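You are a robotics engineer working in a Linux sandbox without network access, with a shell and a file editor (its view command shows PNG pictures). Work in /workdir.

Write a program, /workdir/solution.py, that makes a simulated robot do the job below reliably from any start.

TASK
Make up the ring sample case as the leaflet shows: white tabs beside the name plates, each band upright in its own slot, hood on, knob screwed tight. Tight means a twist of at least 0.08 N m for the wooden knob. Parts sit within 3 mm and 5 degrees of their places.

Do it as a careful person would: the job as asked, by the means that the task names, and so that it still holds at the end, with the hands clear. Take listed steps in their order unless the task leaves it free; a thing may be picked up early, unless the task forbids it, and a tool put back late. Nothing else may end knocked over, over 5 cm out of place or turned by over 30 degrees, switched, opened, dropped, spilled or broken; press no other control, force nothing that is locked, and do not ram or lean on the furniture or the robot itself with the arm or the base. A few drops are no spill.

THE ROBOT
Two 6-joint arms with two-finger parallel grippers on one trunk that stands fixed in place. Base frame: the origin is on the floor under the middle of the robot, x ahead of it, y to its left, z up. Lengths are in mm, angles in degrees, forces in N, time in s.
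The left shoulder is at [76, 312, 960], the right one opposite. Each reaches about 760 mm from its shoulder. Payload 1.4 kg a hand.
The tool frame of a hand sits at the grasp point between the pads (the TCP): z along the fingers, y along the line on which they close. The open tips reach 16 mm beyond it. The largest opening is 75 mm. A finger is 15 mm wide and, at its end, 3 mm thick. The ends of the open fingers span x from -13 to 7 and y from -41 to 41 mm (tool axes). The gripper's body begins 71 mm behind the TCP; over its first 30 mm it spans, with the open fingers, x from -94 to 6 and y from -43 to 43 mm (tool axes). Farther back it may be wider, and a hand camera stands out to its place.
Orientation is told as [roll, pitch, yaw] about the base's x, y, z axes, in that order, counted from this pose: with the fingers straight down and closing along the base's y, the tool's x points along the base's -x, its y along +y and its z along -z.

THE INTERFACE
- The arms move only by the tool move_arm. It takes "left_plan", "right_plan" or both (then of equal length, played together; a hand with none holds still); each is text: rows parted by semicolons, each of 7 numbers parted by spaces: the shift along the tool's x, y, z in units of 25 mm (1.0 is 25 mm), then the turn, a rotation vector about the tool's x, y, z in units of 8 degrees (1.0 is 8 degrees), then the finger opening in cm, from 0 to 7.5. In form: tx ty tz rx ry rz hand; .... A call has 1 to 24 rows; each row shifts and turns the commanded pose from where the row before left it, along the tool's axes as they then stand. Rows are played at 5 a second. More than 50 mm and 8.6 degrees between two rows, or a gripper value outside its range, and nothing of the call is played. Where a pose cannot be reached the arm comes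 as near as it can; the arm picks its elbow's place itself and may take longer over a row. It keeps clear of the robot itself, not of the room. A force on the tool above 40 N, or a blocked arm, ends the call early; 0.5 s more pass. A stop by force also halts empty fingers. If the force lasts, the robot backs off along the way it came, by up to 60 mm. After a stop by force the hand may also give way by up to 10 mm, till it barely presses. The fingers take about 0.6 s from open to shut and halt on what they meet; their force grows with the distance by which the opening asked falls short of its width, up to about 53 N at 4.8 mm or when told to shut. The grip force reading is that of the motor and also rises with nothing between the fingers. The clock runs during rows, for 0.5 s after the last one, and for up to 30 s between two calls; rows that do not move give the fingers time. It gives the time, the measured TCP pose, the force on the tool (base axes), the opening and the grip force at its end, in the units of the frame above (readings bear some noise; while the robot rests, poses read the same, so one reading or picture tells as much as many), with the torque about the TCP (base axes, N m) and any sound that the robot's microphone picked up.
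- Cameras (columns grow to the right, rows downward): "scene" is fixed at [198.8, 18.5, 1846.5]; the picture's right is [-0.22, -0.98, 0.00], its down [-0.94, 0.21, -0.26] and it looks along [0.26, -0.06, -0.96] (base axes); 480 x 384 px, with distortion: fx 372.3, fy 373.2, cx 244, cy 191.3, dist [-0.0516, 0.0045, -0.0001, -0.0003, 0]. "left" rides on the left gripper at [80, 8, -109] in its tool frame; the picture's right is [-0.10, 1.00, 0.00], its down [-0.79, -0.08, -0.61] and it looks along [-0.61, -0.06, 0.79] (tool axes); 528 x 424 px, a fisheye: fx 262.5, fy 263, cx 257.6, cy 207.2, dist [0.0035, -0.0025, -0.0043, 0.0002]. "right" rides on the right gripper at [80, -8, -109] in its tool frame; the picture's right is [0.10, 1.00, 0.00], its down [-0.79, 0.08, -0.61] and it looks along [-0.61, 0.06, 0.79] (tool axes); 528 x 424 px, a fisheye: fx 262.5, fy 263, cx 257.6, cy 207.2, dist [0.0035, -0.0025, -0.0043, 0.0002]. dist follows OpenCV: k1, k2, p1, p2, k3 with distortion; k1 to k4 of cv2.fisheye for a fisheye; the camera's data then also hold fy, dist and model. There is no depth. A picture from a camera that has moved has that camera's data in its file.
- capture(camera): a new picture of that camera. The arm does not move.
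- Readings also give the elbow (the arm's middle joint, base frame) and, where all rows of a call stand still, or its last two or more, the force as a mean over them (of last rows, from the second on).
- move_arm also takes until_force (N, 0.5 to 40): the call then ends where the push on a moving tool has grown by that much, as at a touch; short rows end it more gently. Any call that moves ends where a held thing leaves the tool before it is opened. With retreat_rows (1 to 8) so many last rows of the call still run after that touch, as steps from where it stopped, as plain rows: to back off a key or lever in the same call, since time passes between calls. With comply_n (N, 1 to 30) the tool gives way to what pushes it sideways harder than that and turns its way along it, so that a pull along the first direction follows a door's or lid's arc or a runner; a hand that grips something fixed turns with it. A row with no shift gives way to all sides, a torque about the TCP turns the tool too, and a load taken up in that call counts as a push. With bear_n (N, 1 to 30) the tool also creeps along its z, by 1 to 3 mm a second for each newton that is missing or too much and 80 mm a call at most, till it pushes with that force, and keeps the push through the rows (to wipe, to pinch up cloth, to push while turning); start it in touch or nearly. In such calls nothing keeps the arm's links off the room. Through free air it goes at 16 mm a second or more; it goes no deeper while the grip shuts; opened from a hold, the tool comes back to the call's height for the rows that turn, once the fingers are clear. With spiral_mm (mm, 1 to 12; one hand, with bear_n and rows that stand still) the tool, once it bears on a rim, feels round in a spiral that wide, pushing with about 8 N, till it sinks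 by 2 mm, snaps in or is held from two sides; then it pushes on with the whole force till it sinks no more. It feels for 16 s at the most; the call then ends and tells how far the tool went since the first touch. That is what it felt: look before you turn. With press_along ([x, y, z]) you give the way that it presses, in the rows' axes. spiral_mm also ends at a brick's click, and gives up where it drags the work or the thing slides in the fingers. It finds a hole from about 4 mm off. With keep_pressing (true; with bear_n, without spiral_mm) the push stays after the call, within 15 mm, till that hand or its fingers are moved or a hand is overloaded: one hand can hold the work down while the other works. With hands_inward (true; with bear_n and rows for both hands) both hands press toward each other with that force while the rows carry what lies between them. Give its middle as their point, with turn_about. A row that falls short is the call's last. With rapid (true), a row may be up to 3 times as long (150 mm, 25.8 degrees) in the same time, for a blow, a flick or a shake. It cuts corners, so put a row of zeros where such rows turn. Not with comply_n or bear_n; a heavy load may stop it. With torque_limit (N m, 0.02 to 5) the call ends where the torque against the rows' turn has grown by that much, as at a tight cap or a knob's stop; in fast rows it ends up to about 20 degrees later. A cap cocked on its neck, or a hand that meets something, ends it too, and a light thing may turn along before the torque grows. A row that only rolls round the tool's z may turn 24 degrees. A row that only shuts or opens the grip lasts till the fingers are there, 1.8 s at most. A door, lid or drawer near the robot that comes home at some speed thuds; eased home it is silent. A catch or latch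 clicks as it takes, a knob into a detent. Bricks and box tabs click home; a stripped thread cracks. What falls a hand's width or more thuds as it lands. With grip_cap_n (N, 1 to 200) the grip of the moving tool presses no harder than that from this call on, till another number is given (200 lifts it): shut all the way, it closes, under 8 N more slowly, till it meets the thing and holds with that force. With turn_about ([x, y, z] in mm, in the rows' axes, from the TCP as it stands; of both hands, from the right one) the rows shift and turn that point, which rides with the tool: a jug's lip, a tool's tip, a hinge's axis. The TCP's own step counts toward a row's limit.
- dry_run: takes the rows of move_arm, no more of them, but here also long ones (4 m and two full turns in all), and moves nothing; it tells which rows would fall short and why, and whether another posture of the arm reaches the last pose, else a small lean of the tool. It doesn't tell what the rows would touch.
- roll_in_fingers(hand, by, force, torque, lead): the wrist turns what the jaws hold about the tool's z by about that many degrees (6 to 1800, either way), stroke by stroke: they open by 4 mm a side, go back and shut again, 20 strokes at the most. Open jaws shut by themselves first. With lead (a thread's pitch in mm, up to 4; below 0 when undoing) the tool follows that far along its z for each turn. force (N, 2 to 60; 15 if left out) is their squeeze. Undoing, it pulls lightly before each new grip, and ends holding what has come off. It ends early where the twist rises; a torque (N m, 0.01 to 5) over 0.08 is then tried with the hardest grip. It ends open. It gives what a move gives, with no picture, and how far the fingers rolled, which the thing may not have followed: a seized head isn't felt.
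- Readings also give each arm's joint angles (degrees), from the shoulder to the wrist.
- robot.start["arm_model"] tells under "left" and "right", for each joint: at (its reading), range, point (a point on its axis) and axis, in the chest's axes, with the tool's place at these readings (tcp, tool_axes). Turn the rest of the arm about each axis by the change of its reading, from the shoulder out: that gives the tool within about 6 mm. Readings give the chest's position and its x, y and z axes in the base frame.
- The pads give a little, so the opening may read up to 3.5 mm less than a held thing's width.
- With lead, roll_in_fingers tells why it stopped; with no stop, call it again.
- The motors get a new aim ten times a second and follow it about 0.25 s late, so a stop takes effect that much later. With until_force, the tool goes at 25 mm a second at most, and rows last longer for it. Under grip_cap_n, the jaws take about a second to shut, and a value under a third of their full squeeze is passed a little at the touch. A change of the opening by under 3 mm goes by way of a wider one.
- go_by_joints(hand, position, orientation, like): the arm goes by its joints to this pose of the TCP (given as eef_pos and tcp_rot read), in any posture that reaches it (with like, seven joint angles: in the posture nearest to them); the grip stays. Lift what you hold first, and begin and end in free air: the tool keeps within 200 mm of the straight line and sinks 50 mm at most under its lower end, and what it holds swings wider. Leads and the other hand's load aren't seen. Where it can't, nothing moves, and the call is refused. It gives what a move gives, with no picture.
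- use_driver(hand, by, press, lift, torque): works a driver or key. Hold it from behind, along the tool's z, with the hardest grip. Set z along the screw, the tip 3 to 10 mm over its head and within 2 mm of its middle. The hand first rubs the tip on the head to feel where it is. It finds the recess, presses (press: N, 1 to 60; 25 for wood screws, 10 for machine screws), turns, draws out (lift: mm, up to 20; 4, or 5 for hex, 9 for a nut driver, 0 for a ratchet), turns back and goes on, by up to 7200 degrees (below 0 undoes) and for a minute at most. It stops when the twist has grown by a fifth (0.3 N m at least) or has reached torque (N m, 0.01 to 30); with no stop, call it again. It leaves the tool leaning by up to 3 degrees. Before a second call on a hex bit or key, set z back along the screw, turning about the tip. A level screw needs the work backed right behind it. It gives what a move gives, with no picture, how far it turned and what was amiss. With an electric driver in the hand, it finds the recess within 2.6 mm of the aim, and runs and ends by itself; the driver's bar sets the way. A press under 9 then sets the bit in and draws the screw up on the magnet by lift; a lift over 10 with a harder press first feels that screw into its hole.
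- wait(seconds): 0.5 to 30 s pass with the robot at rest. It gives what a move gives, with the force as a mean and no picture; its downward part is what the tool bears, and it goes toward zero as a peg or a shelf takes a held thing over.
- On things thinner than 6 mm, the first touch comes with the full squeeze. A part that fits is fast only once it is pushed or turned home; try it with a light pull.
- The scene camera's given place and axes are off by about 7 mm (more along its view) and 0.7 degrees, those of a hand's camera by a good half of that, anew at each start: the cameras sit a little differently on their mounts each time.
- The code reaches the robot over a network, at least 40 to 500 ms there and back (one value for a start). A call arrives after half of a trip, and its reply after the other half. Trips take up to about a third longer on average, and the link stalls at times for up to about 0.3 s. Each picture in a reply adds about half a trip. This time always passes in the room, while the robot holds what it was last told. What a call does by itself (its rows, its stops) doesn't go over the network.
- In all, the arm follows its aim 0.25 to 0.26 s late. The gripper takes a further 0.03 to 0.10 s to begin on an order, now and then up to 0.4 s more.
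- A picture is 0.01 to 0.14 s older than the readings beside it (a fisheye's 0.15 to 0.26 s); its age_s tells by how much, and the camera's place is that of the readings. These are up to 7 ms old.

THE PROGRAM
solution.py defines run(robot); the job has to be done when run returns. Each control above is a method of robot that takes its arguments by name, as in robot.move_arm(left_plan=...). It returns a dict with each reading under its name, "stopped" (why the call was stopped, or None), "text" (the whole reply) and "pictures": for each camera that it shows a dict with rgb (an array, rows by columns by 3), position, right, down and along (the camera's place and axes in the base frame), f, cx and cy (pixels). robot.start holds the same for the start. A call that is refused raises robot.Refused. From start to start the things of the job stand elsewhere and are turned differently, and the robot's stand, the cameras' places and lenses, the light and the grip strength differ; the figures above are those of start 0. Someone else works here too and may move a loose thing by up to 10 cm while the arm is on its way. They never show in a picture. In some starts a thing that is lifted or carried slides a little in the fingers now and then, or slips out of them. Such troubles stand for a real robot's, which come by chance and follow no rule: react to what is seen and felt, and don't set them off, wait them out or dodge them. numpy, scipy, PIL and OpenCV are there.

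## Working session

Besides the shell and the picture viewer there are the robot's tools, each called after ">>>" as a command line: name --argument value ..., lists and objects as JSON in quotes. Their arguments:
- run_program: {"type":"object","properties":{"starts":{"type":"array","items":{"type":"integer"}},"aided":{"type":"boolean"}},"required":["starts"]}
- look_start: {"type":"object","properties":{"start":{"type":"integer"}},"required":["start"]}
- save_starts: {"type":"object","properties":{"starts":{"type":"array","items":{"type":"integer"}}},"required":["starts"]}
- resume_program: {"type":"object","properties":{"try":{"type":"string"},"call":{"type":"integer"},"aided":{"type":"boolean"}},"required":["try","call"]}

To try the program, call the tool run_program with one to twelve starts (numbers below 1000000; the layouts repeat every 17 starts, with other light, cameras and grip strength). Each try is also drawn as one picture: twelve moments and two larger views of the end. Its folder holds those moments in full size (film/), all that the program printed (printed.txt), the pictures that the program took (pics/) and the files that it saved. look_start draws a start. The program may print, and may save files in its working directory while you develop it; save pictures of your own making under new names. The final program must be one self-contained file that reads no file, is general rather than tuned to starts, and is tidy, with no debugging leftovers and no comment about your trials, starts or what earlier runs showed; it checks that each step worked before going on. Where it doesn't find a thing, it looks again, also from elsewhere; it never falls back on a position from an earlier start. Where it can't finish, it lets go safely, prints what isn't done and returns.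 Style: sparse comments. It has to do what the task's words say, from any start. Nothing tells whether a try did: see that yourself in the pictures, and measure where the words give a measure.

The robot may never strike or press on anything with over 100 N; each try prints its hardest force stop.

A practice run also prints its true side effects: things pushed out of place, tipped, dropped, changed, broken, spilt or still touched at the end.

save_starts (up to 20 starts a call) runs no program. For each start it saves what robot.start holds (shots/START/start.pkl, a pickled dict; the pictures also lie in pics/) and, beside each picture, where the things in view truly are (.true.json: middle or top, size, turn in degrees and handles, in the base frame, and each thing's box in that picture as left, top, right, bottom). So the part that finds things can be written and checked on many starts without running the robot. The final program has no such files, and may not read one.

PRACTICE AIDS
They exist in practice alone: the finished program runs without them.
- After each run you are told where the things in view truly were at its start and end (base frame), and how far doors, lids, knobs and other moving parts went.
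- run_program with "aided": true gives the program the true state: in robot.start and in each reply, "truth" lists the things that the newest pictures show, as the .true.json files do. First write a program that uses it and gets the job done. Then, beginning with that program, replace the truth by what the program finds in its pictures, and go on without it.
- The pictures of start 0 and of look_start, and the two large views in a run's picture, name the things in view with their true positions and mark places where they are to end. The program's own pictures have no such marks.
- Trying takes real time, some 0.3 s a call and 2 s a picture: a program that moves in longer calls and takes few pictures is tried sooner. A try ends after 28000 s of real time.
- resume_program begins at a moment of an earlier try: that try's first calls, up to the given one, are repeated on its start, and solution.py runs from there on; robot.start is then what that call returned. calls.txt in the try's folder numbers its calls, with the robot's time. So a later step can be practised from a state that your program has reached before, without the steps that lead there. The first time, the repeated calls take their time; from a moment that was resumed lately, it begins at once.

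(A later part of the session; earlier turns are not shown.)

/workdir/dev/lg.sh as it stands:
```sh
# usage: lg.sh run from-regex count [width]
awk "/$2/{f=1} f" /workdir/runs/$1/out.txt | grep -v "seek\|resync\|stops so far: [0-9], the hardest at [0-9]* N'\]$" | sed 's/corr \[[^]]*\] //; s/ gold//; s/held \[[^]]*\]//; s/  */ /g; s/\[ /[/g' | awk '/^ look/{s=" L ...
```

```bash
cd /workdir; cat src/job.py
```

```text
# ----------------------------------------------------------------- the job

SURVEY = [(310, 330, -10, 0), (310, 230, -10, 0), (290, 80, -10, -15)]
FURTHER_SURVEY = [(250, 200, 0, -30), (250, 400, 0, 20), (500, 400, -35, 10), (500, 230, -35, -10), (440, 40, -35, -35)]
NEARBY = [(0, 0, 0), (0, 0, 80), (-130, 130, 0), (-130, -130, 0), (120, 130, 0), (120, -130, 0)]
EVERYWHERE = [(x, y, 40) for x in (260, 450, 650) for y in (-440, -220, 0, 220, 440)]
TIGHT = 0.18


class Job:
    def __init__(self, robot):
        self.robot, self.bench = robot, Bench()
        self.arms = [Arm(robot, self.bench.world, side) for side in SHOULDER]
        self.busy, self.direct, self.blind_spots = None, True, []
        self.todo = [*self.bench.bars.values(), *self.bench.plates, *self.bench.bands, self.bench.hood, self.bench.knob]

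    # Getting about

    def cross(self, arm, target):
        depth = SKYLINE - apply(arm.pose, PAD_OUTLINE)[:, 2].min()
        if depth > 4:
            arm.rise(depth + 8)
        arm.drive(Room(self.bench, arm.held).path(arm, target))

    def park(self, arm):
        posture = np.array([np.sign(SHOULDER[arm.side][1]) * 45, 0, 100, 75, 0, 0])
        self.cross(arm, Room(self.bench).indoors(arm.pose_at(posture)))

    def travel(self, arm, target):
        """Go to a pose over whatever lies on the way; tells whether the hand got there."""
        if self.busy not in (None, arm):
            self.park(self.busy)
        self.busy = arm
        for _ in range(2):
            self.cross(arm, target)
            arm.resync()
            if np.linalg.norm(difference(arm.within_reach(target), arm.pose)[:3]) < 17:
                return True
        return False

    def approach(self, arm, tool):
        """Travel to above a pose, high enough to clear a thing that someone may have moved there."""
        lowest = apply(tool @ arm.held.local, arm.held.shape.vertices) if arm.held else apply(tool, PAD_OUTLINE)
        if not self.travel(arm, raised(tool, max(SKYLINE + 16 - lowest[:, 2].min(), 22))):
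            raise Mishap("the %s hand did not get where it was sent" % arm.side)

    def overlook(self, arm, x, y, pitch, yaw):
        mirror = np.sign(SHOULDER[arm.side][1])
        self.travel(arm, pose([x, mirror * y, 980], from_rpy([0, pitch, mirror * yaw])))

    def view(self, arm, point, distance, turn=0.0, slant=8):
        """Bring the hand's camera above a point, so that the fingers do not hide it."""
        offset = pose([0.25 * distance - 80, 0, 110 - distance])
        for lean in range(slant, -30, -6):
            T = arm.within_reach(pose(point, rz(arm.bearing(point) + turn) @ ry(-lean) @ DOWN) @ offset, point)
            if body_clearance(T) > 15:
                break
        arm.opening = arm.opening if arm.held else 75.0
        self.travel(arm, Room(self.bench).indoors(T))

    def face(self, arm, point, distance, T):
        """View a point at a slant, along the y of a pose."""
        self.view(arm, point, distance, (heading(T[:, 1:]) - arm.bearing(point) + 90) % 180 - 90, 34)

    def nearest_arm(self, point):
        return min(self.arms, key=lambda arm: np.linalg.norm(point - SHOULDER[arm.side]) - 120 * (arm is self.busy))

    # Finding things

    def survey(self):
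        for arm in self.arms[::-1]:
            pictures = []
            for place, opening in zip(SURVEY, (75.0, 50.0, 75.0)):
                arm.opening = opening
                self.overlook(arm, *place)
                pictures.append(arm.capture())
            arm.mount = find_mount(arm.side, pictures)
            for place in SURVEY[::-1] + FURTHER_SURVEY[3:4]:
                self.overlook(arm, *place)
                self.bench.scan(arm)
                arm.opening = 0.0
        for body in self.bench.large:
            with suppress(Unable if isinstance(body, Part) else ()):
                self.find(body)
        for store in self.bench.stores:
            store.assign()

    def find(self, body):
        for place in SURVEY[2:] + FURTHER_SURVEY + SURVEY[:2]:
            for arm in sorted(self.arms, key=lambda arm: arm is not self.busy):
                if body.known:
                    return
                if arm.held is not self.bench.hood:
                    self.overlook(arm, *place)
                    self.bench.scan(arm)
        if not body.known:
            raise Unable("the %s was not found" % body.name)

    def confirm(self, arm, body, *others):
        """Look at a body; if the thing on the table that carries it has gone, find that again."""
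        root, before, eye = body.carriers[-1], body.pose, arm.camera[:3, 3]
        picture, seen = self.bench.look(arm, body, *others)
        gone = (root in self.bench.large and not any(root in other.carriers for other in seen)
                and not any(np.linalg.norm(eye - spot) < 20 for spot in self.blind_spots))
        if gone:
            if arm.held is self.bench.hood:
                arm = self.arms[arm is self.arms[0]]
            for distance, turn in ((230, 0), (300, 60)):
                self.view(arm, root.middle, distance, turn)
                if root in self.bench.look(arm, root)[1]:
                    break
            else:
                root.forget()
                self.recover(root) if isinstance(root, Part) else self.find(root)
        change = difference(body.pose, before)
        if gone and np.linalg.norm(change[:3]) < 3:
            self.blind_spots.append(eye)
            raise Mishap("the %s was hard to see" % root.name)
        if gone or np.linalg.norm(change[:3]) > 25 or np.linalg.norm(change[3:]) > 10:
            raise Mishap("the %s was not where it had been" % root.name)
        return picture, seen

    def examine(self, part, T):
        """Look from three sides for a part near a pose, and take in how it lies; false if it is not there."""
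        bench, point, clues = self.bench, apply(T, part.shape.middle), []
        arm, distance = self.nearest_arm(point), 170 + 0.6 * part.shape.radius
        seat = part.rest if part.parent is part.holder else part.seat
        part.forget()
        for turn in (70, -70, 0):
            if turn or abs(T[2, 1]) > 0.8:
                self.view(arm, point, distance, turn)
            else:
                self.face(arm, point, distance, T)
            clues.append(bench.clue(arm, bench.look(arm)[0], part))
            if len(clues) > 1:
                T, clarity, seated = best_pose(clues, bench.relief(), T, part.shape.radius + 15, part.holder.pose @ seat)
                if clarity < 0.08 * len(clues):
                    return False
        if part in bench.plates:
            T = right_way_up(clues, T)
        if seated and (T[2, 2] > 0.9 or part not in bench.plates):
            part.put(part.holder, seat, IN_SEAT)
        else:
            bench.lay(arm, part, T)
        return True

    def recover(self, part):
        """Search for a part that has fallen or gone, beginning where it was last."""
        bench, dismissed, last = self.bench, [], part.goal if part.last is None else part.last
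        origin = last[:3, 3] * [1, 1, 0]
        for x, y, turn in [*(origin + NEARBY), *sorted(EVERYWHERE, key=lambda place: np.linalg.norm(place - origin))]:
            near = pose([np.clip(x, 260, 700), np.clip(y, -480, 480), TABLE], last[:3, :3])
            arm = self.nearest_arm(near[:3, 3])
            self.view(arm, near[:3, 3], 290, turn)
            overview = bench.clue(arm, bench.look(arm)[0], part)
            for _ in range(3):
                overview.dismiss(dismissed)
                T, clarity, _ = best_pose([overview], bench.relief(), near, 230, part.goal)
                if clarity < 0.15:
                    break
                if self.examine(part, T):
                    return
                dismissed.append(apply(T, part.shape.middle))
        if part not in bench.large:
            raise Unable("the %s was not found" % part.name)
        self.find(part)

    def take_stock(self, store):
        """Tell by their colour and width which parts stand in the slots."""
        for turn in (0, 70, -70, 30, -30, 0, 50):
            arm = self.nearest_arm(store.body.middle)
            self.view(arm, store.body.middle, 190, turn)
            with suppress(Mishap):
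                store.study(self.confirm(arm, store.body)[0], arm.camera)
            if store.looks.min() >= 2:
                store.assign()
                return
        raise Unable("the parts on the %s could not be told apart" % store.body.name)

    # Moving parts

    def pick(self, part):
        arm, grip, self.direct = Route(self.bench, self.arms, part).pickup()
        if (not grip or len(part.awkward) > 1 and part.small) and part.parent is None and self.rake(part):
            return
        if not grip:
            raise Unable("no hand can take the %s" % part.name)

        def tool(height):
            return raised(part.pose @ grip.tool, height)

        def expect(height, tolerance):
            if np.linalg.norm(apply(inv(tool(height)) @ arm.pose, TIP * UP) - TIP * UP) > tolerance:
                arm.rise(32)
                raise Mishap("the hand did not come to rest at the %s" % part.name)

        part.awkward.append(tool(0))
        opening = arm.opening = Room(self.bench, part).opening(tool(0), grip.width, np.minimum(grip.margin, (24, 16, 9)))
        self.approach(arm, tool(10))
        self.confirm(arm, part)
        arm.glide(tool(18))
        arm.settle(tool(18), [3, 2, 4, 2, 2, 2])
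        expect(18, 12)
        arm.glide(tool(3))
        self.confirm(arm, part)
        arm.settle(tool(3 * grip.edgewise), [1.6, 0.9, 1.7, 1.3, 1.5, 1.3])
        if grip.edgewise:
            arm.glide(tool(-1.5), step=1, push=0.5)
            arm.relax()
        expect(0, 5)
        arm.fingers(0, grip_cap_n=part.kind.force)
        felt = arm.gap + (1.3 if part.kind.force > 50 else 0.35)
        if abs(felt - grip.width) > 1.25 + 0.04 * grip.width:
            arm.fingers(opening)
            arm.rise(32)
            store = next((store for store in self.bench.stores if store.body is part.parent), None)
            if store and 1.5 < felt < 10:
                store.felt(part, felt)
            else:
                part.forget()
            raise Mishap("the fingers felt %.1f mm instead of the %s" % (felt, part.name))
        part.awkward.clear()
        self.hold(arm, part, grip)
        arm.rise(32)

    def rake(self, part):
        """Slide a part that is hard to take as it lies with the shut fingertips; false if there is no way to."""
        arm = self.nearest_arm(part.middle)
        tool, shift = Route(self.bench, self.arms, part).slide(arm)
        if tool is None:
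            return False
        touch, arm.opening = inv(part.pose) @ tool, 0.0
        self.approach(arm, tool)
        self.confirm(arm, part)
        arm.glide(raised(part.pose @ touch, 14))
        arm.settle(raised(part.pose @ touch, 12), [2, 2, 2, 3, 3, 3])
        for share in (0, 0, 0.2, 0.4, 0.7, 1):
            arm.glide(shifted(part.pose @ touch, share * shift), step=4, push=0.5)
        arm.rise(32)
        part.forget()
        part.awkward.clear()
        return True

    def hold(self, arm, part, grip):
        """The pads square the part to themselves; along them, it stays as it was."""
        miss = inv(arm.pose) @ part.pose @ grip.tool
        tip = np.array([0, 0, TIP])
        rest = pose((apply(miss, tip) - tip) * [1, 0, 1]) @ about(tip, ry(rotvec(miss[:3, :3])[1])) @ inv(grip.tool)
        part.put(arm, rest, part.play(rest, 1.0))
        arm.held, arm.held_width = part, arm.gap

    def release(self, arm, parent, rest, sigma):
        part, arm.held = arm.held, None
        arm.relax()
        arm.fingers(Room(self.bench, part).opening(arm.pose, arm.gap, (18, 12, 7)))
        part.put(parent, rest, sigma)
        arm.rise(34)

    def set_down(self, arm):
        """Stand the held part on a free spot of the table."""
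        part = arm.held
        stop = Route(self.bench, self.arms, part).stop(arm)

        def tool(height):
            return raised(stop, height) @ inv(part.local)

        self.approach(arm, tool(0))
        self.watch(arm, 1.0)
        if Room(self.bench, part).distance(apply(stop, part.shape.lattice), floor=0).min() < 6:
            raise Mishap("the spot for the %s is no longer free" % part.name)
        arm.glide(tool(7), step=5)
        self.watch(arm, 0.3)
        arm.settle(tool(5), [4, 4, 1.5, 0.7, 0.7, 0.7])
        arm.glide(raised(arm.pose, tool(1.5)[2, 3] - arm.pose[2, 3]), step=1.5)
        self.release(arm, None, shifted(stop, (part.middle - apply(stop, part.shape.middle)) * [1, 1, 0]), planar(2, 2))
        self.bench.world.tie(arm, part)
        if not part.small:
            self.confirm(arm, part)
        elif part not in self.bench.plates or self.bench.look(arm, part)[1].get(part, 0) < 0.42:
            self.examine(part, part.pose)

    def watch(self, arm, slide, *others):
        """Look at the held part, which may have slid by about so many mm."""
        part = arm.held
        part.loosen(part.play(part.local, slide))
        return part in (self.confirm(arm, *others, part) if others else self.bench.look(arm, part))[1]

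    def insert(self, arm):
        """Bring the held part over its seat and let it sink in; gives the seat as the part lies in it, if it went in."""
        part = arm.held
        kind, holder = part.kind, part.holder
        seats = part.seat @ kind.twins
        cost = effort(arm, Room(self.bench, part), pose(2 * UP) @ holder.pose @ seats @ inv(part.local), arm.gap, 1.5 * kind.lean + 2)
        if part is self.bench.knob:
            cost += 0.3 * np.minimum(np.roll(cost, 5) + np.roll(cost, 10), 150)
        seat = seats[cost.argmin()]
        if not np.isfinite(cost.min()) or not clear_of_robot(arm, holder.pose @ seat @ inv(part.local)):
            return None

        # The camera sees a plate edge on, so its place along the slot is also told by where it was blocked.
        edge_on, shifts = part in self.bench.plates, np.linspace(-4, 4, 17)
        odds, rim = np.exp(-shifts ** 2 / 16), kind.rim

        def tool(height):
            shift = holder.pose[:3, 0] * shifts[odds.argmax()] + height * UP
            mouth = apply(holder.pose @ part.seat, [0, 0, part.shape.lo[2] + kind.rim - 2])
            return arm.within_reach(shifted(holder.pose @ seat, shift) @ inv(part.local), mouth)

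        def height():
            return part.pose[2, 3] - (holder.pose @ seat)[2, 3]

        def foot():
            return apply(inv(holder.pose @ part.seat) @ part.pose @ inv(seat) @ part.seat, [0, 0, part.shape.lo[2] + 3])

        def home():
            return height() < kind.proud + rim - kind.rim and abs(foot()[1]) < 2 and abs(foot()[0]) < 2 + 0.3 * kind.rim

        self.approach(arm, tool(0))
        self.watch(arm, 2.5, holder)
        for _ in range(5):
            arm.glide(tool(rim + 4), step=5)
            arm.settle(tool(rim + 3), [1, 1, 1, 0.6, 0.6, 0.6])
            for _ in range(3):
                self.watch(arm, 0.5, holder)
                moved = np.linalg.norm(difference(tool(rim + 2), arm.pose)[:2])
                arm.settle(tool(rim + 2), [0.4, 0.3, 1, 0.6, 0.6, 0.3])
                if moved < 1.5:
                    break
            arm.glide(tool(rim - 3), step=2, push=1.5)
            if height() < rim - 1:
                arm.glide(tool(-1.5), step=2.5, push=2.0)
            self.watch(arm, 0.5, holder)
            if not home() and kind not in (PLATE_KIND, KNOB_KIND):
                arm.relax()
                arm.play([arm.aim] * 2, spiral_mm=3, **arm.pressing(5))
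                self.watch(arm, 1.5, holder)
            if home():
                return seat
            if edge_on:
                odds *= 1 - 0.8 * np.exp(-(shifts - foot()[0]) ** 2 / 4 - foot()[1] ** 2 / 4)
                rim = np.clip(height(), rim, kind.rim + 4)
            arm.rise(12)
        return None

    def deliver(self, arm):
        part = arm.held
        seat = self.insert(arm) if self.direct else None
        if seat is None:
            part.distrust += 70 * self.direct * (np.abs(part.kind.widths - arm.gap) < 4)
            self.direct = False
            self.set_down(arm)
            return
        if part is self.bench.knob:
            self.stroke(arm)
        self.release(arm, part.holder, seat, IN_SEAT)

    def shows_seated(self, arm, parts, agreement):
        """Those of the parts whose edges show them in their seats."""
        seen = self.confirm(arm, parts[0].holder, *parts)[1]
        return [part for part in parts if seen.get(part, 0) > agreement and not part.displaced]

    def verify(self, part):
        """Whether the part sits in its seat; if not, this takes in how it lies."""
        if not self.shows_seated(self.busy, [part], 0.42):
            if self.examine(part, part.pose) and part.parent is part.holder and not part.small:
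                self.confirm(self.busy, part)
                if part.displaced:
                    self.bench.lay(self.busy, part, part.pose)
        if part in self.bench.plates and part.parent is part.holder:
            self.face(self.busy, part.middle, 170, part.pose)
            return not self.bench.perched(self.busy, self.confirm(self.busy, part.holder)[0], part)
        return part.parent is part.holder

    def install(self, part):
        """Take whichever step is next for the part, till it is seen in its seat."""
        for _ in range(40):
            try:
                if not part.known:
                    self.recover(part)
                elif part.parent in self.arms:
                    self.deliver(part.parent)
                elif part.parent is not part.holder:
                    self.pick(part)
                elif self.verify(part):
                    if part is self.bench.knob:
                        self.tighten()
                    return
            except Mishap as mishap:
                print("Trying again:", mishap)
        raise Unable("the %s could not be put in its place" % part.name)

    def inspect(self):
        """Before the hood goes on, see that everything is still in its seat."""
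        case, doubtful = self.bench.case, self.bench.plates + self.bench.bands
        for turn in (0, 90, 45):
            arm = self.nearest_arm(case.middle)
            self.face(arm, case.middle, 190, case.pose @ pose(R=rz(turn)))
            for part in doubtful:
                part.loosen(np.multiply(0.5, IN_SEAT))
            with suppress(Mishap):
                seated = self.shows_seated(arm, doubtful, 0.3)
                doubtful = [part for part in doubtful if part not in seated]
            if not doubtful:
                break
        for part in doubtful:
            self.install(part)

    # The knob

    def sweep(self, arm, tool, step):
        """The tool's poses as it turns about the stud, as far as the arm can follow."""
        stud = self.bench.hood.pose[:3, 3]
        tools = np.array([about(stud, rz(step * k)) @ tool for k in range(55)])
        able = np.isfinite(effort(arm, None, tools, 0, 0.5)) & (np.abs(arm.solve(tools)[0][:, 5]) < 106)
        return tools[:1 + np.argmin(np.append(able[1:], False))]

    def stroke(self, arm, angle=360):
        """Turn the knob between the fingers clockwise; gives the angle by which the hand turned."""
        start = arm.pose
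        tools = self.sweep(arm, start, -4)[:1 + angle // 4]
        arm.drive([arm.joints_for(raised(T, -k / 90)) for k, T in enumerate(tools)], push=1.0)
        return (heading(start) - heading(arm.pose) + 20) % 360 - 20

    def twist_felt(self, arm):
        return np.mean([self.robot.wait(seconds=0.5)[arm.side + "_moment"][2] for _ in range(4)])

    def knob_grip(self):
        """The hand and its pose about the knob's foot from which it can turn the farthest."""
        foot, options = apply(self.bench.hood.pose, [0, 0, COLLAR]), []
        for arm in self.arms:
            for grip, *_ in grips([0, 0, 16.5], 8, 26, [rz(arm.bearing(foot))], (0, -5, -10, -15, -20))[::3]:
                tools = self.sweep(arm, self.sweep(arm, shifted(grip, foot), 4)[-1], -4)
                options.append((len(tools) - 80 * (1 + grip[2, 2]) + 4 * (arm is self.busy), arm, tools[min(2, len(tools) - 1)]))
        _, arm, grip = max(options, key=first)
        return arm, shifted(grip, -foot)

    def tighten(self):
        """Run the knob down with a light grip, then turn it with a firmer one till the fingers slip on it."""
        knob, hood = self.bench.knob, self.bench.hood
        arm, grip = self.knob_grip()
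        left, forces, proofs = knob.local[2, 3] - COLLAR, [24, 24, 24, 32, 32, 45, 45], 0

        def tool(height):
            return shifted(grip, apply(hood.pose, [0, 0, COLLAR + max(left, 0) + height]))

        arm.opening = 50.0
        self.approach(arm, tool(8))
        for _ in range(45):
            knob.put(hood, pose([0, 0, COLLAR + max(left, 0)]), [0.5, 0.5, 3, 0, 0, 0])
            if knob in self.confirm(arm, knob)[1]:
                left += 0.3 * (knob.local[2, 3] - COLLAR - max(left, 0))
            if proofs == 2 or not forces:
                break
            arm.glide(tool(0))
            arm.settle(tool(0), [0.5, 0.5, 1, 0.7, 0.7, 2])
            arm.fingers(0, grip_cap_n=forces.pop(0) if left < -0.5 else KNOB_KIND.force)
            if arm.gap < 22:
                arm.fingers(50.0)
                knob.forget()
                raise Mishap("the knob is not on the stud")
            angle = self.stroke(arm, 28 if left < -0.5 else 360)
            if left >= -0.5:
                left -= angle / 360
            elif self.twist_felt(arm) > TIGHT:
                proofs += 1
            else:
                left, proofs = 0.0, 0
            arm.fingers(50.0)
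            arm.drive([arm.joints_for(T) for T in self.sweep(arm, tool(4), -8)[int(max(angle, 0) / 8)::-1]])
            arm.resync()
        arm.rise(40)
        if proofs < 2:
            raise Unable("the knob is not tight")

    # The whole

    def work(self):
        while self.todo:
            for store in self.bench.stores:
                if self.todo[0] in store.parts and not store.looks.any():
                    self.take_stock(store)
            if self.todo[0] is self.bench.hood:
                self.inspect()
            self.install(self.todo[0])
            self.todo.pop(0)

    def withdraw(self):
        """Leave nothing in the fingers, and take the hands clear."""
        for arm in 2 * self.arms:
            with suppress(Mishap, Unable):
                if arm.held:
                    self.set_down(arm)
        for arm in self.arms:
            with suppress(Mishap):
                if arm.held:
                    arm.play([arm.aim] * 24, **arm.pressing(2))
                    self.release(arm, None, arm.held.pose, planar(5, 5))
        if self.busy:
            self.park(self.busy)


def run(robot):
    job = Job(robot)
    try:
        job.survey()
        job.work()
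    except Exception as trouble:
        print("Stopped: %s. Not done: %s." % (trouble, ", ".join(part.name for part in job.todo)))
    job.withdraw()
```

```bash
cd /workdir; cat src/bench.py src/parts.py
```

```text
# ------------------------------------------------------------------- bench

AGREES = 0.27
IN_SEAT, SEATED = [1, 1, 1.5, 2, 2, 2], [2, 2, 2.2, 4, 4, 4]


class Part(Body):
    """A body with a seat in another one."""

    def __init__(self, name, shape, kind, holder, seat):
        super().__init__(holder.world, name, shape)
        self.kind, self.holder, self.seat = kind, holder, seat
        self.small, self.distrust, self.awkward = shape.radius < 40, np.zeros(len(kind.grips)), []

    @property
    def goal(self):
        return self.holder.pose @ self.seat

    @property
    def displaced(self):
        return np.any(np.abs(difference(self.local, self.rest)) > SEATED)

    @staticmethod
    def play(rest, slide):
        """The uncertainty of a part that lies so in the hand: it slides and turns along the pads, hardly across."""
        along = 1 - rest[1, :3] ** 2
        return slide * np.append(0.15 + 0.85 * along, 2.5 - 2.2 * along)


class Store:
    """The rack or the strip, with the evidence on which part stands in which slot."""

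    def __init__(self, body, parts, slots):
        self.body, self.parts, self.slots = body, parts, slots
        self.misfit, self.looks = np.zeros((len(parts), len(slots))), np.zeros(len(slots))

    def study(self, picture, camera):
        metals = {part.shape.colour: tint(PALETTE[PAINT[part.shape.colour]]) for part in self.parts}
        stand = inv(camera) @ self.body.pose
        for j, slot in enumerate(self.slots):
            patches = [colours_on(picture, [(self.body.shape, stand)], part.shape, stand @ slot, part.shape.colour)
                       for part in self.parts]
            outline = picture.project(apply(stand @ slot, self.parts[0].shape.vertices))
            if min(map(len, patches)) < 20 or not picture.sees(outline).all():
                continue
            self.looks[j] += 1
            rgb = min(patches, key=len)
            hue = np.median(tint(rgb[rgb[:, 0] >= np.percentile(rgb[:, 0], 65)]), 0)
            for i, (part, rgb) in enumerate(zip(self.parts, patches)):
                metallic = np.clip(np.maximum((rgb[:, 0] - 55) / 30, (tint(rgb)[:, 0] - 0.01) / 0.1), 0, 1)
                self.misfit[i, j] += 20 * np.linalg.norm((hue - metals[part.shape.colour]) * [1, 3, 1])
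                self.misfit[i, j] -= np.sum(metallic - 0.55) / max(map(len, patches))

    def assign(self):
        for part, j in zip(self.parts, optimize.linear_sum_assignment(self.misfit)[1]):
            if part.parent is self.body or not self.looks.any():
                part.put(self.body, self.slots[j], [0.5, 0.5, 0.3, 1, 0, 1])

    def felt(self, part, width):
        """Take in the width that the fingers found where the part was thought to stand."""
        j = [slot is part.rest for slot in self.slots].index(True)
        self.misfit[:, j] += [3 * (abs(other.kind.widths[0] - width) > 1.25) for other in self.parts]
        self.assign()


class Bench:
    """What is known of the things on the table, and the looks that keep it up to date."""

    def __init__(self):
        self.world = world = World()
        self.case, self.rack, self.strip = Body(world, "base", CASE), Body(world, "rack", RACK), Body(world, "strip", STRIP)
        self.bars = {metal: Part(VELVET[metal] + " bar", bar_shape(VELVET[metal]), BAR_KIND, self.case, pose([POCKET_X, y, FLOOR]))
                     for metal, y in ROWS.items()}
        self.plates = [Part(metal + " gold plate", plate_shape(metal), PLATE_KIND, self.case, pose([PLATE_X, y, FLOOR]))
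                       for metal, y in ROWS.items()]
        self.bands = [Part("%s %s gold band" % (size, metal), band_shape(metal, width), band_kind(width), self.bars[metal],
                           pose([BAND_SLOT[size], 0, 21], rz(90)))
                      for metal in ("rose", "yellow", "white") for size, width in BAND_WIDTH.items()]
        self.hood = Part("hood", HOOD, HOOD_KIND, self.case, pose([0, 0, FLOOR + 1.2]))
        self.knob = Part("knob", KNOB, KNOB_KIND, self.hood, pose([0, 0, COLLAR + THREAD]))
        self.large = [self.case, self.rack, *self.bars.values(), self.hood, self.strip, self.knob]
        self.bare = np.zeros(GROUND.shape[:2], bool)
        self.stores = [Store(self.strip, self.plates, [pose([x, 0, 6]) for x in STRIP_SLOTS]),
                       Store(self.rack, self.bands, [pose([x, y, 16]) for x, y in RACK_SLOTS])]

    @property
    def table(self):
        return ndimage.binary_opening(ndimage.binary_closing(self.bare), iterations=2)

    def relief(self):
        """A function that gives the height of the table and the known things under points."""
        grid = np.stack(np.meshgrid(*map(np.arange, GROUND[0, 0, :2], GROUND[-1, -1, :2]), TABLE + 20, indexing="ij"), -1)[:, :, 0]
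        eye = pose([450, 0, 1e5])
        rays = (grid - eye[:3, 3]).reshape(-1, 3)
        rays /= np.linalg.norm(rays, axis=1, keepdims=True)
        heights = np.maximum(eye[2, 3] + cast(self.world.scene(eye), rays, False)[0] * rays[:, 2], TABLE).reshape(grid.shape[:2])
        for store in self.stores:
            for slot in store.slots if store.body.known else []:
                T, shape = store.body.pose @ slot, store.parts[0].shape
                outline = np.int32(apply(T, corners(shape.lo, shape.hi)) - GROUND[0, 0] + 0.5)[:, [1, 0]]
                cv2.fillConvexPoly(heights, cv2.convexHull(outline.copy()), T[2, 3] + shape.lo[2])
        heights = np.float32(ndimage.minimum_filter(heights, 3))
        return lambda points: on_ground(heights, points, 1.0)

    def clue(self, arm, picture, part):
        return Clue(picture, arm.camera, self.world.scene(arm.camera, [part]), part.shape,
                    ndimage.binary_erosion(ndimage.binary_fill_holes(self.table), iterations=2))

    def lay(self, arm, part, T):
        """Take in that an arm's pictures show a part lying loose at T."""
        part.put(None, T, [1, 1, 1, 1.5, 1.5, 1.5])
        self.world.tie(arm, part)

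    def fit(self, arm, picture, bodies):
        """Fit the bodies, leaving out those that are not where they were thought to be; tells how each agrees."""
        verdict, bodies = {}, list(bodies)
        while bodies:
            saved = self.world.save()
            fits = self.world.fit(arm, picture, bodies)
            verdict.update(fits)
            worst = min(fits.values(), default=1)
            if worst >= AGREES:
                break
            self.world.restore(saved)
            bodies = [body for body in bodies if fits.get(body, 1) > min(AGREES, worst + 0.05)]
        return verdict

    def look(self, arm, *focus):
        """Take a picture and update what it shows; gives the picture and the bodies that it confirms."""
        picture = arm.prepare(arm.capture())
        eye = arm.camera[:3, 3]
        centre, span = (eye + arm.pose[:3, 3]) / 2, 0.8 * (eye[2] - TABLE) + 30
        bodies = [body for body in self.large if body.known and body.parent in (None, self.case)
                  and np.linalg.norm((body.middle - centre)[:2]) < span + body.shape.radius]
        bodies = list(dict.fromkeys(bodies + [carrier for body in focus for carrier in body.carriers]))
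        loose = [body for body in bodies if body.parent is None and body in self.large and eye[2] > body.middle[2] + 40]
        for body in loose:
            body.loosen(planar(0.3, 0.15))
            if self.world.spread(arm, body) * np.linalg.norm(body.middle - eye) > 6:
                score, T = self.search(arm, picture, body, [body.pose @ pose(R=rz(turn)) for turn in (-8, -4, 0, 4, 8)], 70)
                if score > 0.3:
                    self.world.sighted(arm, body, T)
        verdict = self.fit(arm, picture, bodies)
        for body in loose:
            if verdict.get(body, 1) < AGREES and self.seek(arm, picture, body, body.middle, 130):
                verdict = self.fit(arm, picture, bodies)
        return picture, {body: agreement for body, agreement in verdict.items() if agreement >= AGREES}

    def perched(self, arm, picture, plate):
        """Whether a plate rests askew on one end of its slot; if so, this takes in how it lies."""
        saved, seat, trials = self.world.save(), plate.rest, []
        for x, z, tilt in ((0, 0, 0), (-2.5, 4.1, 16), (2.5, 4.1, -16), (-6, 4.8, 18.5), (6, 4.8, -18.5)):
            plate.put(self.case, seat @ pose([x, 0, z], ry(tilt)), [1, 0.5, 1, 1.5, 2, 1.5])
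            trials.append((self.world.fit(arm, picture, [plate]).get(plate, 0) - 0.08 * bool(tilt), tilt, plate.local))
            self.world.restore(saved)
        _, tilt, local = max(trials, key=first)
        if tilt:
            self.lay(arm, plate, self.case.pose @ local)
        return bool(tilt)

    def search(self, arm, picture, body, stances, span):
        others = self.world.scene(arm.camera, [rider for rider, _ in body.load])
        return search(picture, arm.camera, others, body.load, stances, span)

    def colours(self, arm, picture, body, colour):
        return colours_on(picture, self.world.scene(arm.camera), body.shape, inv(arm.camera) @ body.pose, colour)

    def shows_tab(self, arm, picture, bar):
        rgb = self.colours(arm, picture, bar, "tab")
        return np.sum(rgb.min(1) > 75) > 0.5 * len(rgb) + 5

    def seek(self, arm, picture, body, around, span):
        """Search the picture for a thing that stands on the table, and take it in if its edges fit there."""
        world = self.world
        tabbed = body in self.bars.values()
        lopsided = tabbed or body is self.case
        facing = heading(body.pose) if body.known else -90
        turns = [0] if body is self.knob else range(-90, 270 if lopsided else 90, 10)
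        score, T = self.search(arm, picture, body, [pose([*around[:2], TABLE], rz(facing + turn)) for turn in turns], span)
        if score < 0.1:
            return False
        before, trials = world.save(), []
        for stance in (T, T @ pose(R=rz(180)))[:1 + lopsided]:
            body.put(None, stance, planar(60, 30))
            world.sighted(arm, body, stance)
            fits = world.fit(arm, picture, [rider for rider, _ in body.load if rider in self.large])
            agreement = np.mean(list(fits.values())) if body in fits else 0
            trials.append((agreement * (not tabbed or self.shows_tab(arm, picture, body)), world.save()))
            world.restore(before)
        agreement, after = max(trials, key=first)
        if agreement < 0.35 or score + agreement < 0.8:
            return False
        world.restore(after)
        return True

    def scan(self, arm):
        """Look from high up for the things not yet found, and note where the table is bare."""
        picture, _ = self.look(arm)
        for body in self.large:
            if not body.known:
                self.seek(arm, picture, body, arm.pose[:3, 3] + [80, 0, 0], 380)
        P = apply(inv(arm.camera), GROUND)
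        distance, pixels = np.linalg.norm(P, axis=2), picture.project(P)
        rgb, seen = picture.sample(pixels), picture.sees(pixels) & (distance < 640)
        covered = np.isfinite(cast(self.world.scene(arm.camera), (P / distance[..., None]).reshape(-1, 3), False)[0])
        self.bare |= seen & ((likeness(rgb, PALETTE[0]) > 0.4) | covered.reshape(seen.shape))


# ------------------------------------------------------------------- parts
# A part's frame has z up as the part stands in the case, and y across its thin side.
# The case's x runs from the plate slots along the pockets.

ROWS = {"white": 47.5, "yellow": 0.0, "rose": -47.5}
VELVET = {"white": "green", "yellow": "red", "rose": "blue"}
BAND_WIDTH = {"wide": 8.0, "medium": 5.5, "narrow": 3.0}
BAND_SLOT = {"wide": 40.0, "medium": 0.0, "narrow": -40.0}
POCKET_X, PLATE_X, FLOOR, DECK, COLLAR, THREAD = 19.3, -65.55, 12.0, 20.0, 48.5, 6.0
RACK_SLOTS = [(x, y) for x in (-58, 0, 58) for y in (-42, 0, 42)]
STRIP_SLOTS = (-48, 0, 48)

CASE = Shape(Block((-90, -75, FLOOR), (90, 75, DECK), "deck",
                   [(POCKET_X - 61.2, POCKET_X + 61.2, y - 16, y + 16, FLOOR, "walnut", "deck") for y in ROWS.values()]
                   + [(PLATE_X - 15.7, PLATE_X + 15.7, y - 2.6, y + 2.6, FLOOR, "slot", "slot") for y in ROWS.values()]),
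             Block((-100, -86, 0), (100, 86, FLOOR), "walnut"))
RACK = Shape(Block((-82, -56, 0), (82, 56, 14), "rack"))
STRIP = Shape(Block((-72, -16, 0), (72, 16, 14), "strip"))
HOOD = Shape(Block((-93, -78, 0), (93, 78, 45.3), "glass"), Round([(10, 46.5), (10, COLLAR)], "brass"),
             Round([(3, COLLAR), (3, 57)], "brass"))
KNOB = Shape(Round([(8, 8), (13, 11.5), (13, 21.3), (12.2, 23), (10.3, 24)], "knob"), Round([(7.8, 0), (7.8, 8)], "knob"))


def bar_shape(colour):
    slots = [(BAND_SLOT[size] - width / 2 - 0.5, BAND_SLOT[size] + width / 2 + 0.5, -11.2, 11.2, 10, "hollow", "hollow")
             for size, width in BAND_WIDTH.items()]
    return Shape(Block((-60, -15, 0), (60, 15, 20), colour, [(-58.3, -47.8, -11.3, 11.3, 19.99, "tab", "tab")] + slots))


def plate_shape(metal):
    return Shape(Block((-15, -2, 0), (15, 2, 28), metal))


def band_shape(metal, width):
    return Shape(Round([(9.8, -width / 2), (10.5, -width / 5), (10.5, width / 5), (9.8, width / 2)], metal, rx(90)), bore=8.6)


Grip = namedtuple("Grip", "tool width margin cost edgewise")


class Kind:
    """How one kind of part is handled.

    twins: the turns that leave the part as it is; rim: how deep it enters its seat; lean: the tilt that it
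    bears on the way in; force: the squeeze; proud: how far above its seat it may seem to be when it is in.
    """

    def __init__(self, grips, twins, rim, lean, force, proud=4.5):
        self.grips, self.twins = grips, np.array([pose(R=R) for R in twins])
        self.tools, self.widths, _, self.costs, self.edgewise = (np.array(column) for column in zip(*grips))
        self.rim, self.lean, self.force, self.proud = rim, lean, force, proud


def grips(point, beyond, width, frames, pitches, cost=0.0):
    """Grips whose tips pass the point by about `beyond`, closing along the y of one of the frames."""
    return [Grip(pose(point, frame @ ry(pitch) @ DOWN) @ pose([-0.5, 0, beyond - short - TIP]), width, 24, cost + short, False)
            for frame in frames for pitch in pitches for short in (0, 2, 4)]


def shallow_grips(point, depth, width, frames, pitches, cost=0.0, margin=24, edgewise=False):
    """Grips whose tips dip by `depth` below the point, down the z of a frame, with the part that dips centred on it."""
    outline = np.vstack([np.linspace(a, b, 30) for a, b in zip(PAD_OUTLINE, PAD_OUTLINE[1:])])
    result = []
    for pitch in pitches:
        x, _, z = ry(pitch) @ DOWN @ outline.T
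        dipped = x[z < z.min() + depth]
        tool = pose([-(dipped.min() + dipped.max()) / 2, 0, -z.min() - depth], ry(pitch) @ DOWN)
        result += [Grip(pose(point, frame) @ tool, width, margin, cost, edgewise) for frame in frames]
    return result


def edgewise_grips(point, width, thickness, frames):
    """Grips from edge to edge, for the part standing and for it lying flat. The pitches span a quarter turn, to stand it up."""
    return [grip for stance, depth in ((rx(0), 2), (rx(90), thickness / 2))
            for grip in shallow_grips(point, depth, width, [stance @ R for R in frames], range(-53, 38, 10), 90, 20, True)]


ACROSS, LENGTHWISE, PITCHES = (rz(0), rz(180)), (rz(90), rz(270)), range(-50, 41, 5)
BAR_KIND = Kind([grip for x in (-40, -20, 0, 20, 40) for grip in grips([x, 0, 10], 0, 30, ACROSS, PITCHES, x * x / 150)]
                + shallow_grips([52.25, 0, 20], 7, 15.5, LENGTHWISE, PITCHES, 120, 5.5), [rz(0)], 8, 4, 25)
PLATE_KIND = Kind(grips([0, 0, 14], 1, 4, [rz(0)], PITCHES) + edgewise_grips([0, 0, 15], 30, 4, LENGTHWISE), ACROSS, 8, 10, 32)
HOOD_KIND = Kind(shallow_grips([0, 0, COLLAR + 5], 4.3, 6, [rz(a) for a in range(0, 360, 15)], range(-40, 21, 5)), ACROSS, 8, 2, 200)
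KNOB_KIND = Kind(grips([0, 0, 16.5], 8, 26, [rz(0)], range(-180, 180, 5)), [rz(a) for a in range(0, 360, 10)], 2.5, 2, 14, 0.4)


def band_kind(width):
    return Kind(grips([0, 0, 0], 0.5, width, [rz(0)], [0]) + edgewise_grips([0, 0, 0], 21, width, [rz(90)]),
                [frame @ ry(a) for frame in ACROSS for a in range(0, 360, 6)], 9.5, 13, 15)
```

```bash
cd /workdir; grep -n "=====\|Trying\|Stopped\|-- recover" runs/041_start172/out.txt | cut -c1-150
```

```text
17:===== green bar call 43 t 68 cpu 17
23:Trying again: the green bar slipped out of the fingers
24:  -- recover green bar call 55 t 90 cpu 18
47:===== red bar call 97 t 177 cpu 37
63:===== blue bar call 126 t 227 cpu 40
82:===== white gold plate call 158 t 283 cpu 43
99:===== yellow gold plate call 185 t 331 cpu 46
122:===== rose gold plate call 225 t 409 cpu 59
171:===== wide rose gold band call 338 t 580 cpu 66
190:===== medium rose gold band call 381 t 648 cpu 69
207:===== narrow rose gold band call 411 t 702 cpu 73
223:===== wide yellow gold band call 438 t 745 cpu 77
247:===== medium yellow gold band call 481 t 824 cpu 98
262:===== narrow yellow gold band call 507 t 878 cpu 102
278:===== wide white gold band call 529 t 915 cpu 106
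294:===== medium white gold band call 554 t 955 cpu 109
315:  -- recover medium white gold band call 589 t 1022 cpu 126
346:  -- recover medium white gold band call 643 t 1189 cpu 203
411:===== narrow white gold band call 765 t 1504 cpu 296
438:Trying again: the fingers felt 5.6 mm instead of the narrow white gold band
439:  -- recover narrow white gold band call 820 t 1644 cpu 320
654:  -- recover narrow white gold band call 1269 t 2577 cpu 470
756:  -- recover narrow white gold band call 1463 t 3039 cpu 572
824:Trying again: the hand did not come to rest at the narrow white gold band
830:Trying again: the fingers felt 0.3 mm instead of the narrow white gold band
831:  -- recover narrow white gold band call 1615 t 3492 cpu 753
870:  -- recover narrow white gold band call 1692 t 3704 cpu 836
937:Trying again: the fingers felt 0.3 mm instead of the narrow white gold band
938:  -- recover narrow white gold band call 1818 t 4058 cpu 979
1000:Trying again: the fingers felt 0.3 mm instead of the narrow white gold band
1001:  -- recover narrow white gold band call 1940 t 4397 cpu 1113
1036:  -- recover narrow white gold band call 2012 t 4619 cpu 1251
1148:  -- recover narrow white gold band call 2244 t 5084 cpu 1311
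1249:Trying again: the fingers felt 0.3 mm instead of the narrow white gold band
1263:Stopped: the narrow white gold band could not be put in its place. Not done: narrow white gold band, hood, knob.
```

```bash
cd /workdir/dev; K=gbar sh lg.sh 041_start172 '===== wide white gold band' 75 330
```

```text
===== wide white band call 529 t 915 cpu 106
 plan left w 8.0 direct at [492.7 228.8 756. ] rpy [0. -0. -97.3] lean -17.6 room 3.5 cpu 0
 L532l wwband:0.60 L535l wwband:0.82 grip 7.5 34.2 q [-14.3 49.4 82. 49.8 -0.6 -87. ]
 # 539 dry_run ['every row is in reach']
 L542l gbar:0.68 wwband:0.53 gap 7.5 L547l gbar:0.65 wwband:0.29 gap 7.5 rel [-0.2 0.1 12.5 0.2 -0.6 0. ]
 enc0 [-0.2 0.1 12.5 0.2 -0.6 0. ]
 enc1 [-1.9 -0.1 4.9 -0.2 0.2 0.3]
 enc1 [-0.3 -0.3 1.6 -0.2 -0.1 0.1]
 L550l gbar:0.60 gap 7.5 rel [0. 0.2 1.2 -0.2 -0.5 0.2]
 L554l gbar:0.67 wwband:0.68 rel [0.1 0.4 0.3 -0.6 0. -1. ]
===== medium white band call 554 t 955 cpu 109
 plan left w 5.5 direct at [402.2 181.8 756. ] rpy [0. -0. -97.1] lean -23.1 room 3.5 cpu 0
 L557l mwband:0.57 L560l mwband:0.65 grip 5.3 16.5 q [-25. 36.9 105. 39.5 -1.2 -76.8]
 L567l gbar:0.63 knob:0.81 mwband:0.58 gap 5.3 rel [1.2 -3.6 27.9 -0.5 0. -0.6]
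 L571l gbar:0.53 knob:0.74 mwband:0.63 gap 5.3 rel [-0.1 -0.4 12.1 0.2 0.2 -0. ]
 enc0 [-0.2 0.1 12.4 0.3 0.2 -0. ]
 enc1 [-0.3 -1.6 2.7 -0.2 0.1 -0. ]
 enc1 [0.1 -1.2 1. -0.1 0.1 -0. ]
 L575l gbar:0.31 mwband:0.29 gap 5.3 rel [0.2 -0.8 1. -0.2 0.2 0. ]
 L579l gbar:0.39 knob:0.79 mwband:0.35 rel [0.4 -0.7 0.1 -1.6 0. -1.1]
 L582l gbar:0.49 L586l gbar:0.49 pose 2 [256.1 -43.9 774.5] up [0. 0. 1.] clarity 0.39 SEAT
 L589l gbar:0.32 pose 3 [256.7 -43.2 774.9] up [0. 0. 1.] clarity 0.22 SEAT
 -- recover medium white band call 589 t 1022 cpu 126
 L592l gbar:0.46 knob:0.92 pose 1 [183.3 -17.9 762.1] up [-0.9 0.3 -0.2] clarity 0.54 
 L595l gbar:0.52 # 597 move_arm ["left hand out of reach, approached as far as the arm can: row 3 (row 3: the arm would meet the robot's body; short by 25.0 mm and 1.0 degrees)"]
 # 600 move_arm ["left hand out of reach, approached as far as the arm can: row 6 (row 6: the arm would meet the robot's body; short by 32.0 mm and 2.0 degrees)"]
 L603l gbar:0.49 pose 2 [257.6 -43.1 774.2] up [0. 0. 1.] clarity 0.43 SEAT
 L607l gbar:0.36 pose 3 [257.5 -43.1 774.2] up [0. 0. 1.] clarity 0.23 SEAT
 pose 1 [185.3 19.7 762.3] up [0.6 0.3 0.7] clarity 0.59 
 L610l gbar:0.40 # 612 move_arm ["left hand out of reach, approached as far as the arm can: row 3 (row 3: the arm would meet the robot's body; short by 24.0 mm and 1.0 degrees)"]
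 # 615 move_arm ["left hand out of reach, approached as far as the arm can: row 7 (row 7: the arm would meet the robot's body; short by 28.0 mm and 1.0 degrees)"]
 L618l gbar:0.48 pose 2 [257.4 -43.5 773.2] up [0. 0. 1.] clarity 0.39 SEAT
 L622l gbar:0.34 pose 3 [256.5 -42.6 780.6] up [0. 0. 1.] clarity 0.24 
 pose 1 [257.4 -43.5 774.2] up [0. 0. 1.] clarity 0.28 SEAT
 L625l gbar:0.47 L629l gbar:0.52 pose 2 [256.8 -42.9 776.3] up [-1. -0.1 0.2] clarity 0.46 
 L632l gbar:0.37 pose 3 [255.9 -43.4 774.5] up [0. 0. 1.] clarity 0.26 SEAT
 L633l gbar:0.39 mwband:0.40 rel [0.3 0.1 0.5 -0.1 -0. -0.1]
 L636l gbar:0.45 L640l gbar:0.53 pose 2 [255.9 -43.2 774.5] up [0. 0. 1.] clarity 0.40 SEAT
 L643l gbar:0.32 pose 3 [256.6 -42.7 774.9] up [0. 0. 1.] clarity 0.23 SEAT
 -- recover medium white band call 643 t 1189 cpu 203
 L646l gbar:0.46 knob:0.93 pose 1 [183.3 -16.7 761.6] up [0.2 0.3 0.9] clarity 0.55 
 L649l gbar:0.53 # 651 move_arm ["left hand out of reach, approached as far as the arm can: row 3 (row 3: the arm would meet the robot's body; short by 25.0 mm and 1.0 degrees)"]
 # 654 move_arm ["left hand out of reach, approached as far as the arm can: row 5 (row 5: the arm would meet the robot's body; short by 5.0 mm and 0.0 degrees)"]
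 L657l gbar:0.51 pose 2 [257.5 -43.4 773.2] up [0. 0. 1.] clarity 0.43 SEAT
 L661l gbar:0.36 pose 3 [257.6 -42.6 773.5] up [0. 0. 1.] clarity 0.21 SEAT
 pose 1 [185.5 21. 762. ] up [-0.7 0.3 -0.7] clarity 0.61 
 L664l gbar:0.32 # 666 move_arm ["left hand out of reach, approached as far as the arm can: row 3 (row 3: the arm would meet the robot's body; short by 25.0 mm and 1.0 degrees)"]
 # 669 move_arm ["left hand out of reach, approached as far as the arm can: row 6 (row 6: the arm would meet the robot's body; short by 3.0 mm and 0.0 degrees)"]
 L672l gbar:0.48 pose 2 [257.5 -43.4 773.2] up [0. 0. 1.] clarity 0.37 SEAT
 L676l gbar:0.33 pose 3 [256.5 -41.2 779.1] up [0. 0. 1.] clarity 0.22 
 pose 1 [257.4 -43.5 773.2] up [0. 0. 1.] clarity 0.28 SEAT
 L679l gbar:0.46 # 681 move_arm ["left hand out of reach, approached as far as the arm can: row 5 (row 5: the arm would meet the robot's body; short by 18.0 mm and 2.0 degrees)"]
 # 684 move_arm ["left hand out of reach, approached as far as the arm can: row 6 (row 6: the arm would meet the robot's body; short by 12.0 mm and 1.0 degrees)"]
 L687l gbar:0.51 knob:0.90 pose 2 [257.8 -42.5 772.9] up [-0.4 -0.1 -0.9] clarity 0.40 
 L691l gbar:0.35 pose 3 [257.5 -43.1 773.9] up [0. 0. 1.] clarity 0.19 SEAT
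 L694l gbar:0.55 knob:0.90 pose 1 [217.1 -238.2 795.6] up [0. 0. 1.] clarity 0.27 
 L698r gbar:0.34 L702r pose 2 [255.6 -41.6 774.7] up [0. 0. 1.] clarity 0.19 SEAT
 L705r gbar:0.46 pose 3 [256.5 -46.8 779.5] up [0. 0. -1.] clarity 0.33 
 plan right w 5.5 direct at [256.5 -46.8 779.5] rpy [-0. 0. 74.2] lean -23.4 room 8.3 cpu 0
 L708r gbar:0.44 mwband:0.27 rel [4.8 0.6 5.6 -0.2 -0.1 -12.5]
 L711r gbar:0.43 mwband:0.26 rel [4.7 0.8 5.6 -0.2 -0.1 -12.5]
 grip 6.0 16.4 q [56.4 31.2 108. 38.5 1. 16.9]
 L718r gbar:0.16 knob:0.85 mwband:0.63 gap 5.3 settle True 8 [-2. 0.7 -5.1 0.1 0.2 0.1] -> [-0.2 1.9 -0.6 0.5 -0.3 0.3]
 L728r gbar:0.24 mwband:0.69 gap 5.3 rel [1.5 -0.4 12.7 -0.5 -0.2 -0.1]
 settle False 8 [0.3 1.4 -1.2 0.2 -0.5 0.1] -> [0.5 0.8 0.1 0.1 -0.2 0. ]
 enc0 [0.9 -0.5 11.4 -0.2 -0.1 -0. ]
 enc1 [1.8 -0.4 8.3 -0.2 -0.3 -0. ]
 enc1 [3. 0.1 7.1 0. -0.5 -0. ]
 L739r gbar:0.18 mwband:0.74 gap 5.3 rel [2.4 0. 7.6 -0.2 -0.4 -0. ]
 # 741 move_arm ['the right tool went since the first touch: [0.1, 0.6, -1.3]']
 L743r gbar:0.20 gap 5.3 rel [2.8 0.2 6.3 -0.2 0.4 -0.5]
 L746r gbar:0.17 gap 5.3 rel [0.2 -1.1 12.5 -0.1 -0.6 0.3]
 settle True 8 [1.1 -0. -1. 0.6 -0.1 -0.3] -> [-0.2 0.2 -0.4 0.7 0.2 -0.1]
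 enc0 [0.4 0.3 11.8 0.2 -0.7 0.1]
 enc1 [1.2 -1.3 6. -0. -0.6 -0. ]
```

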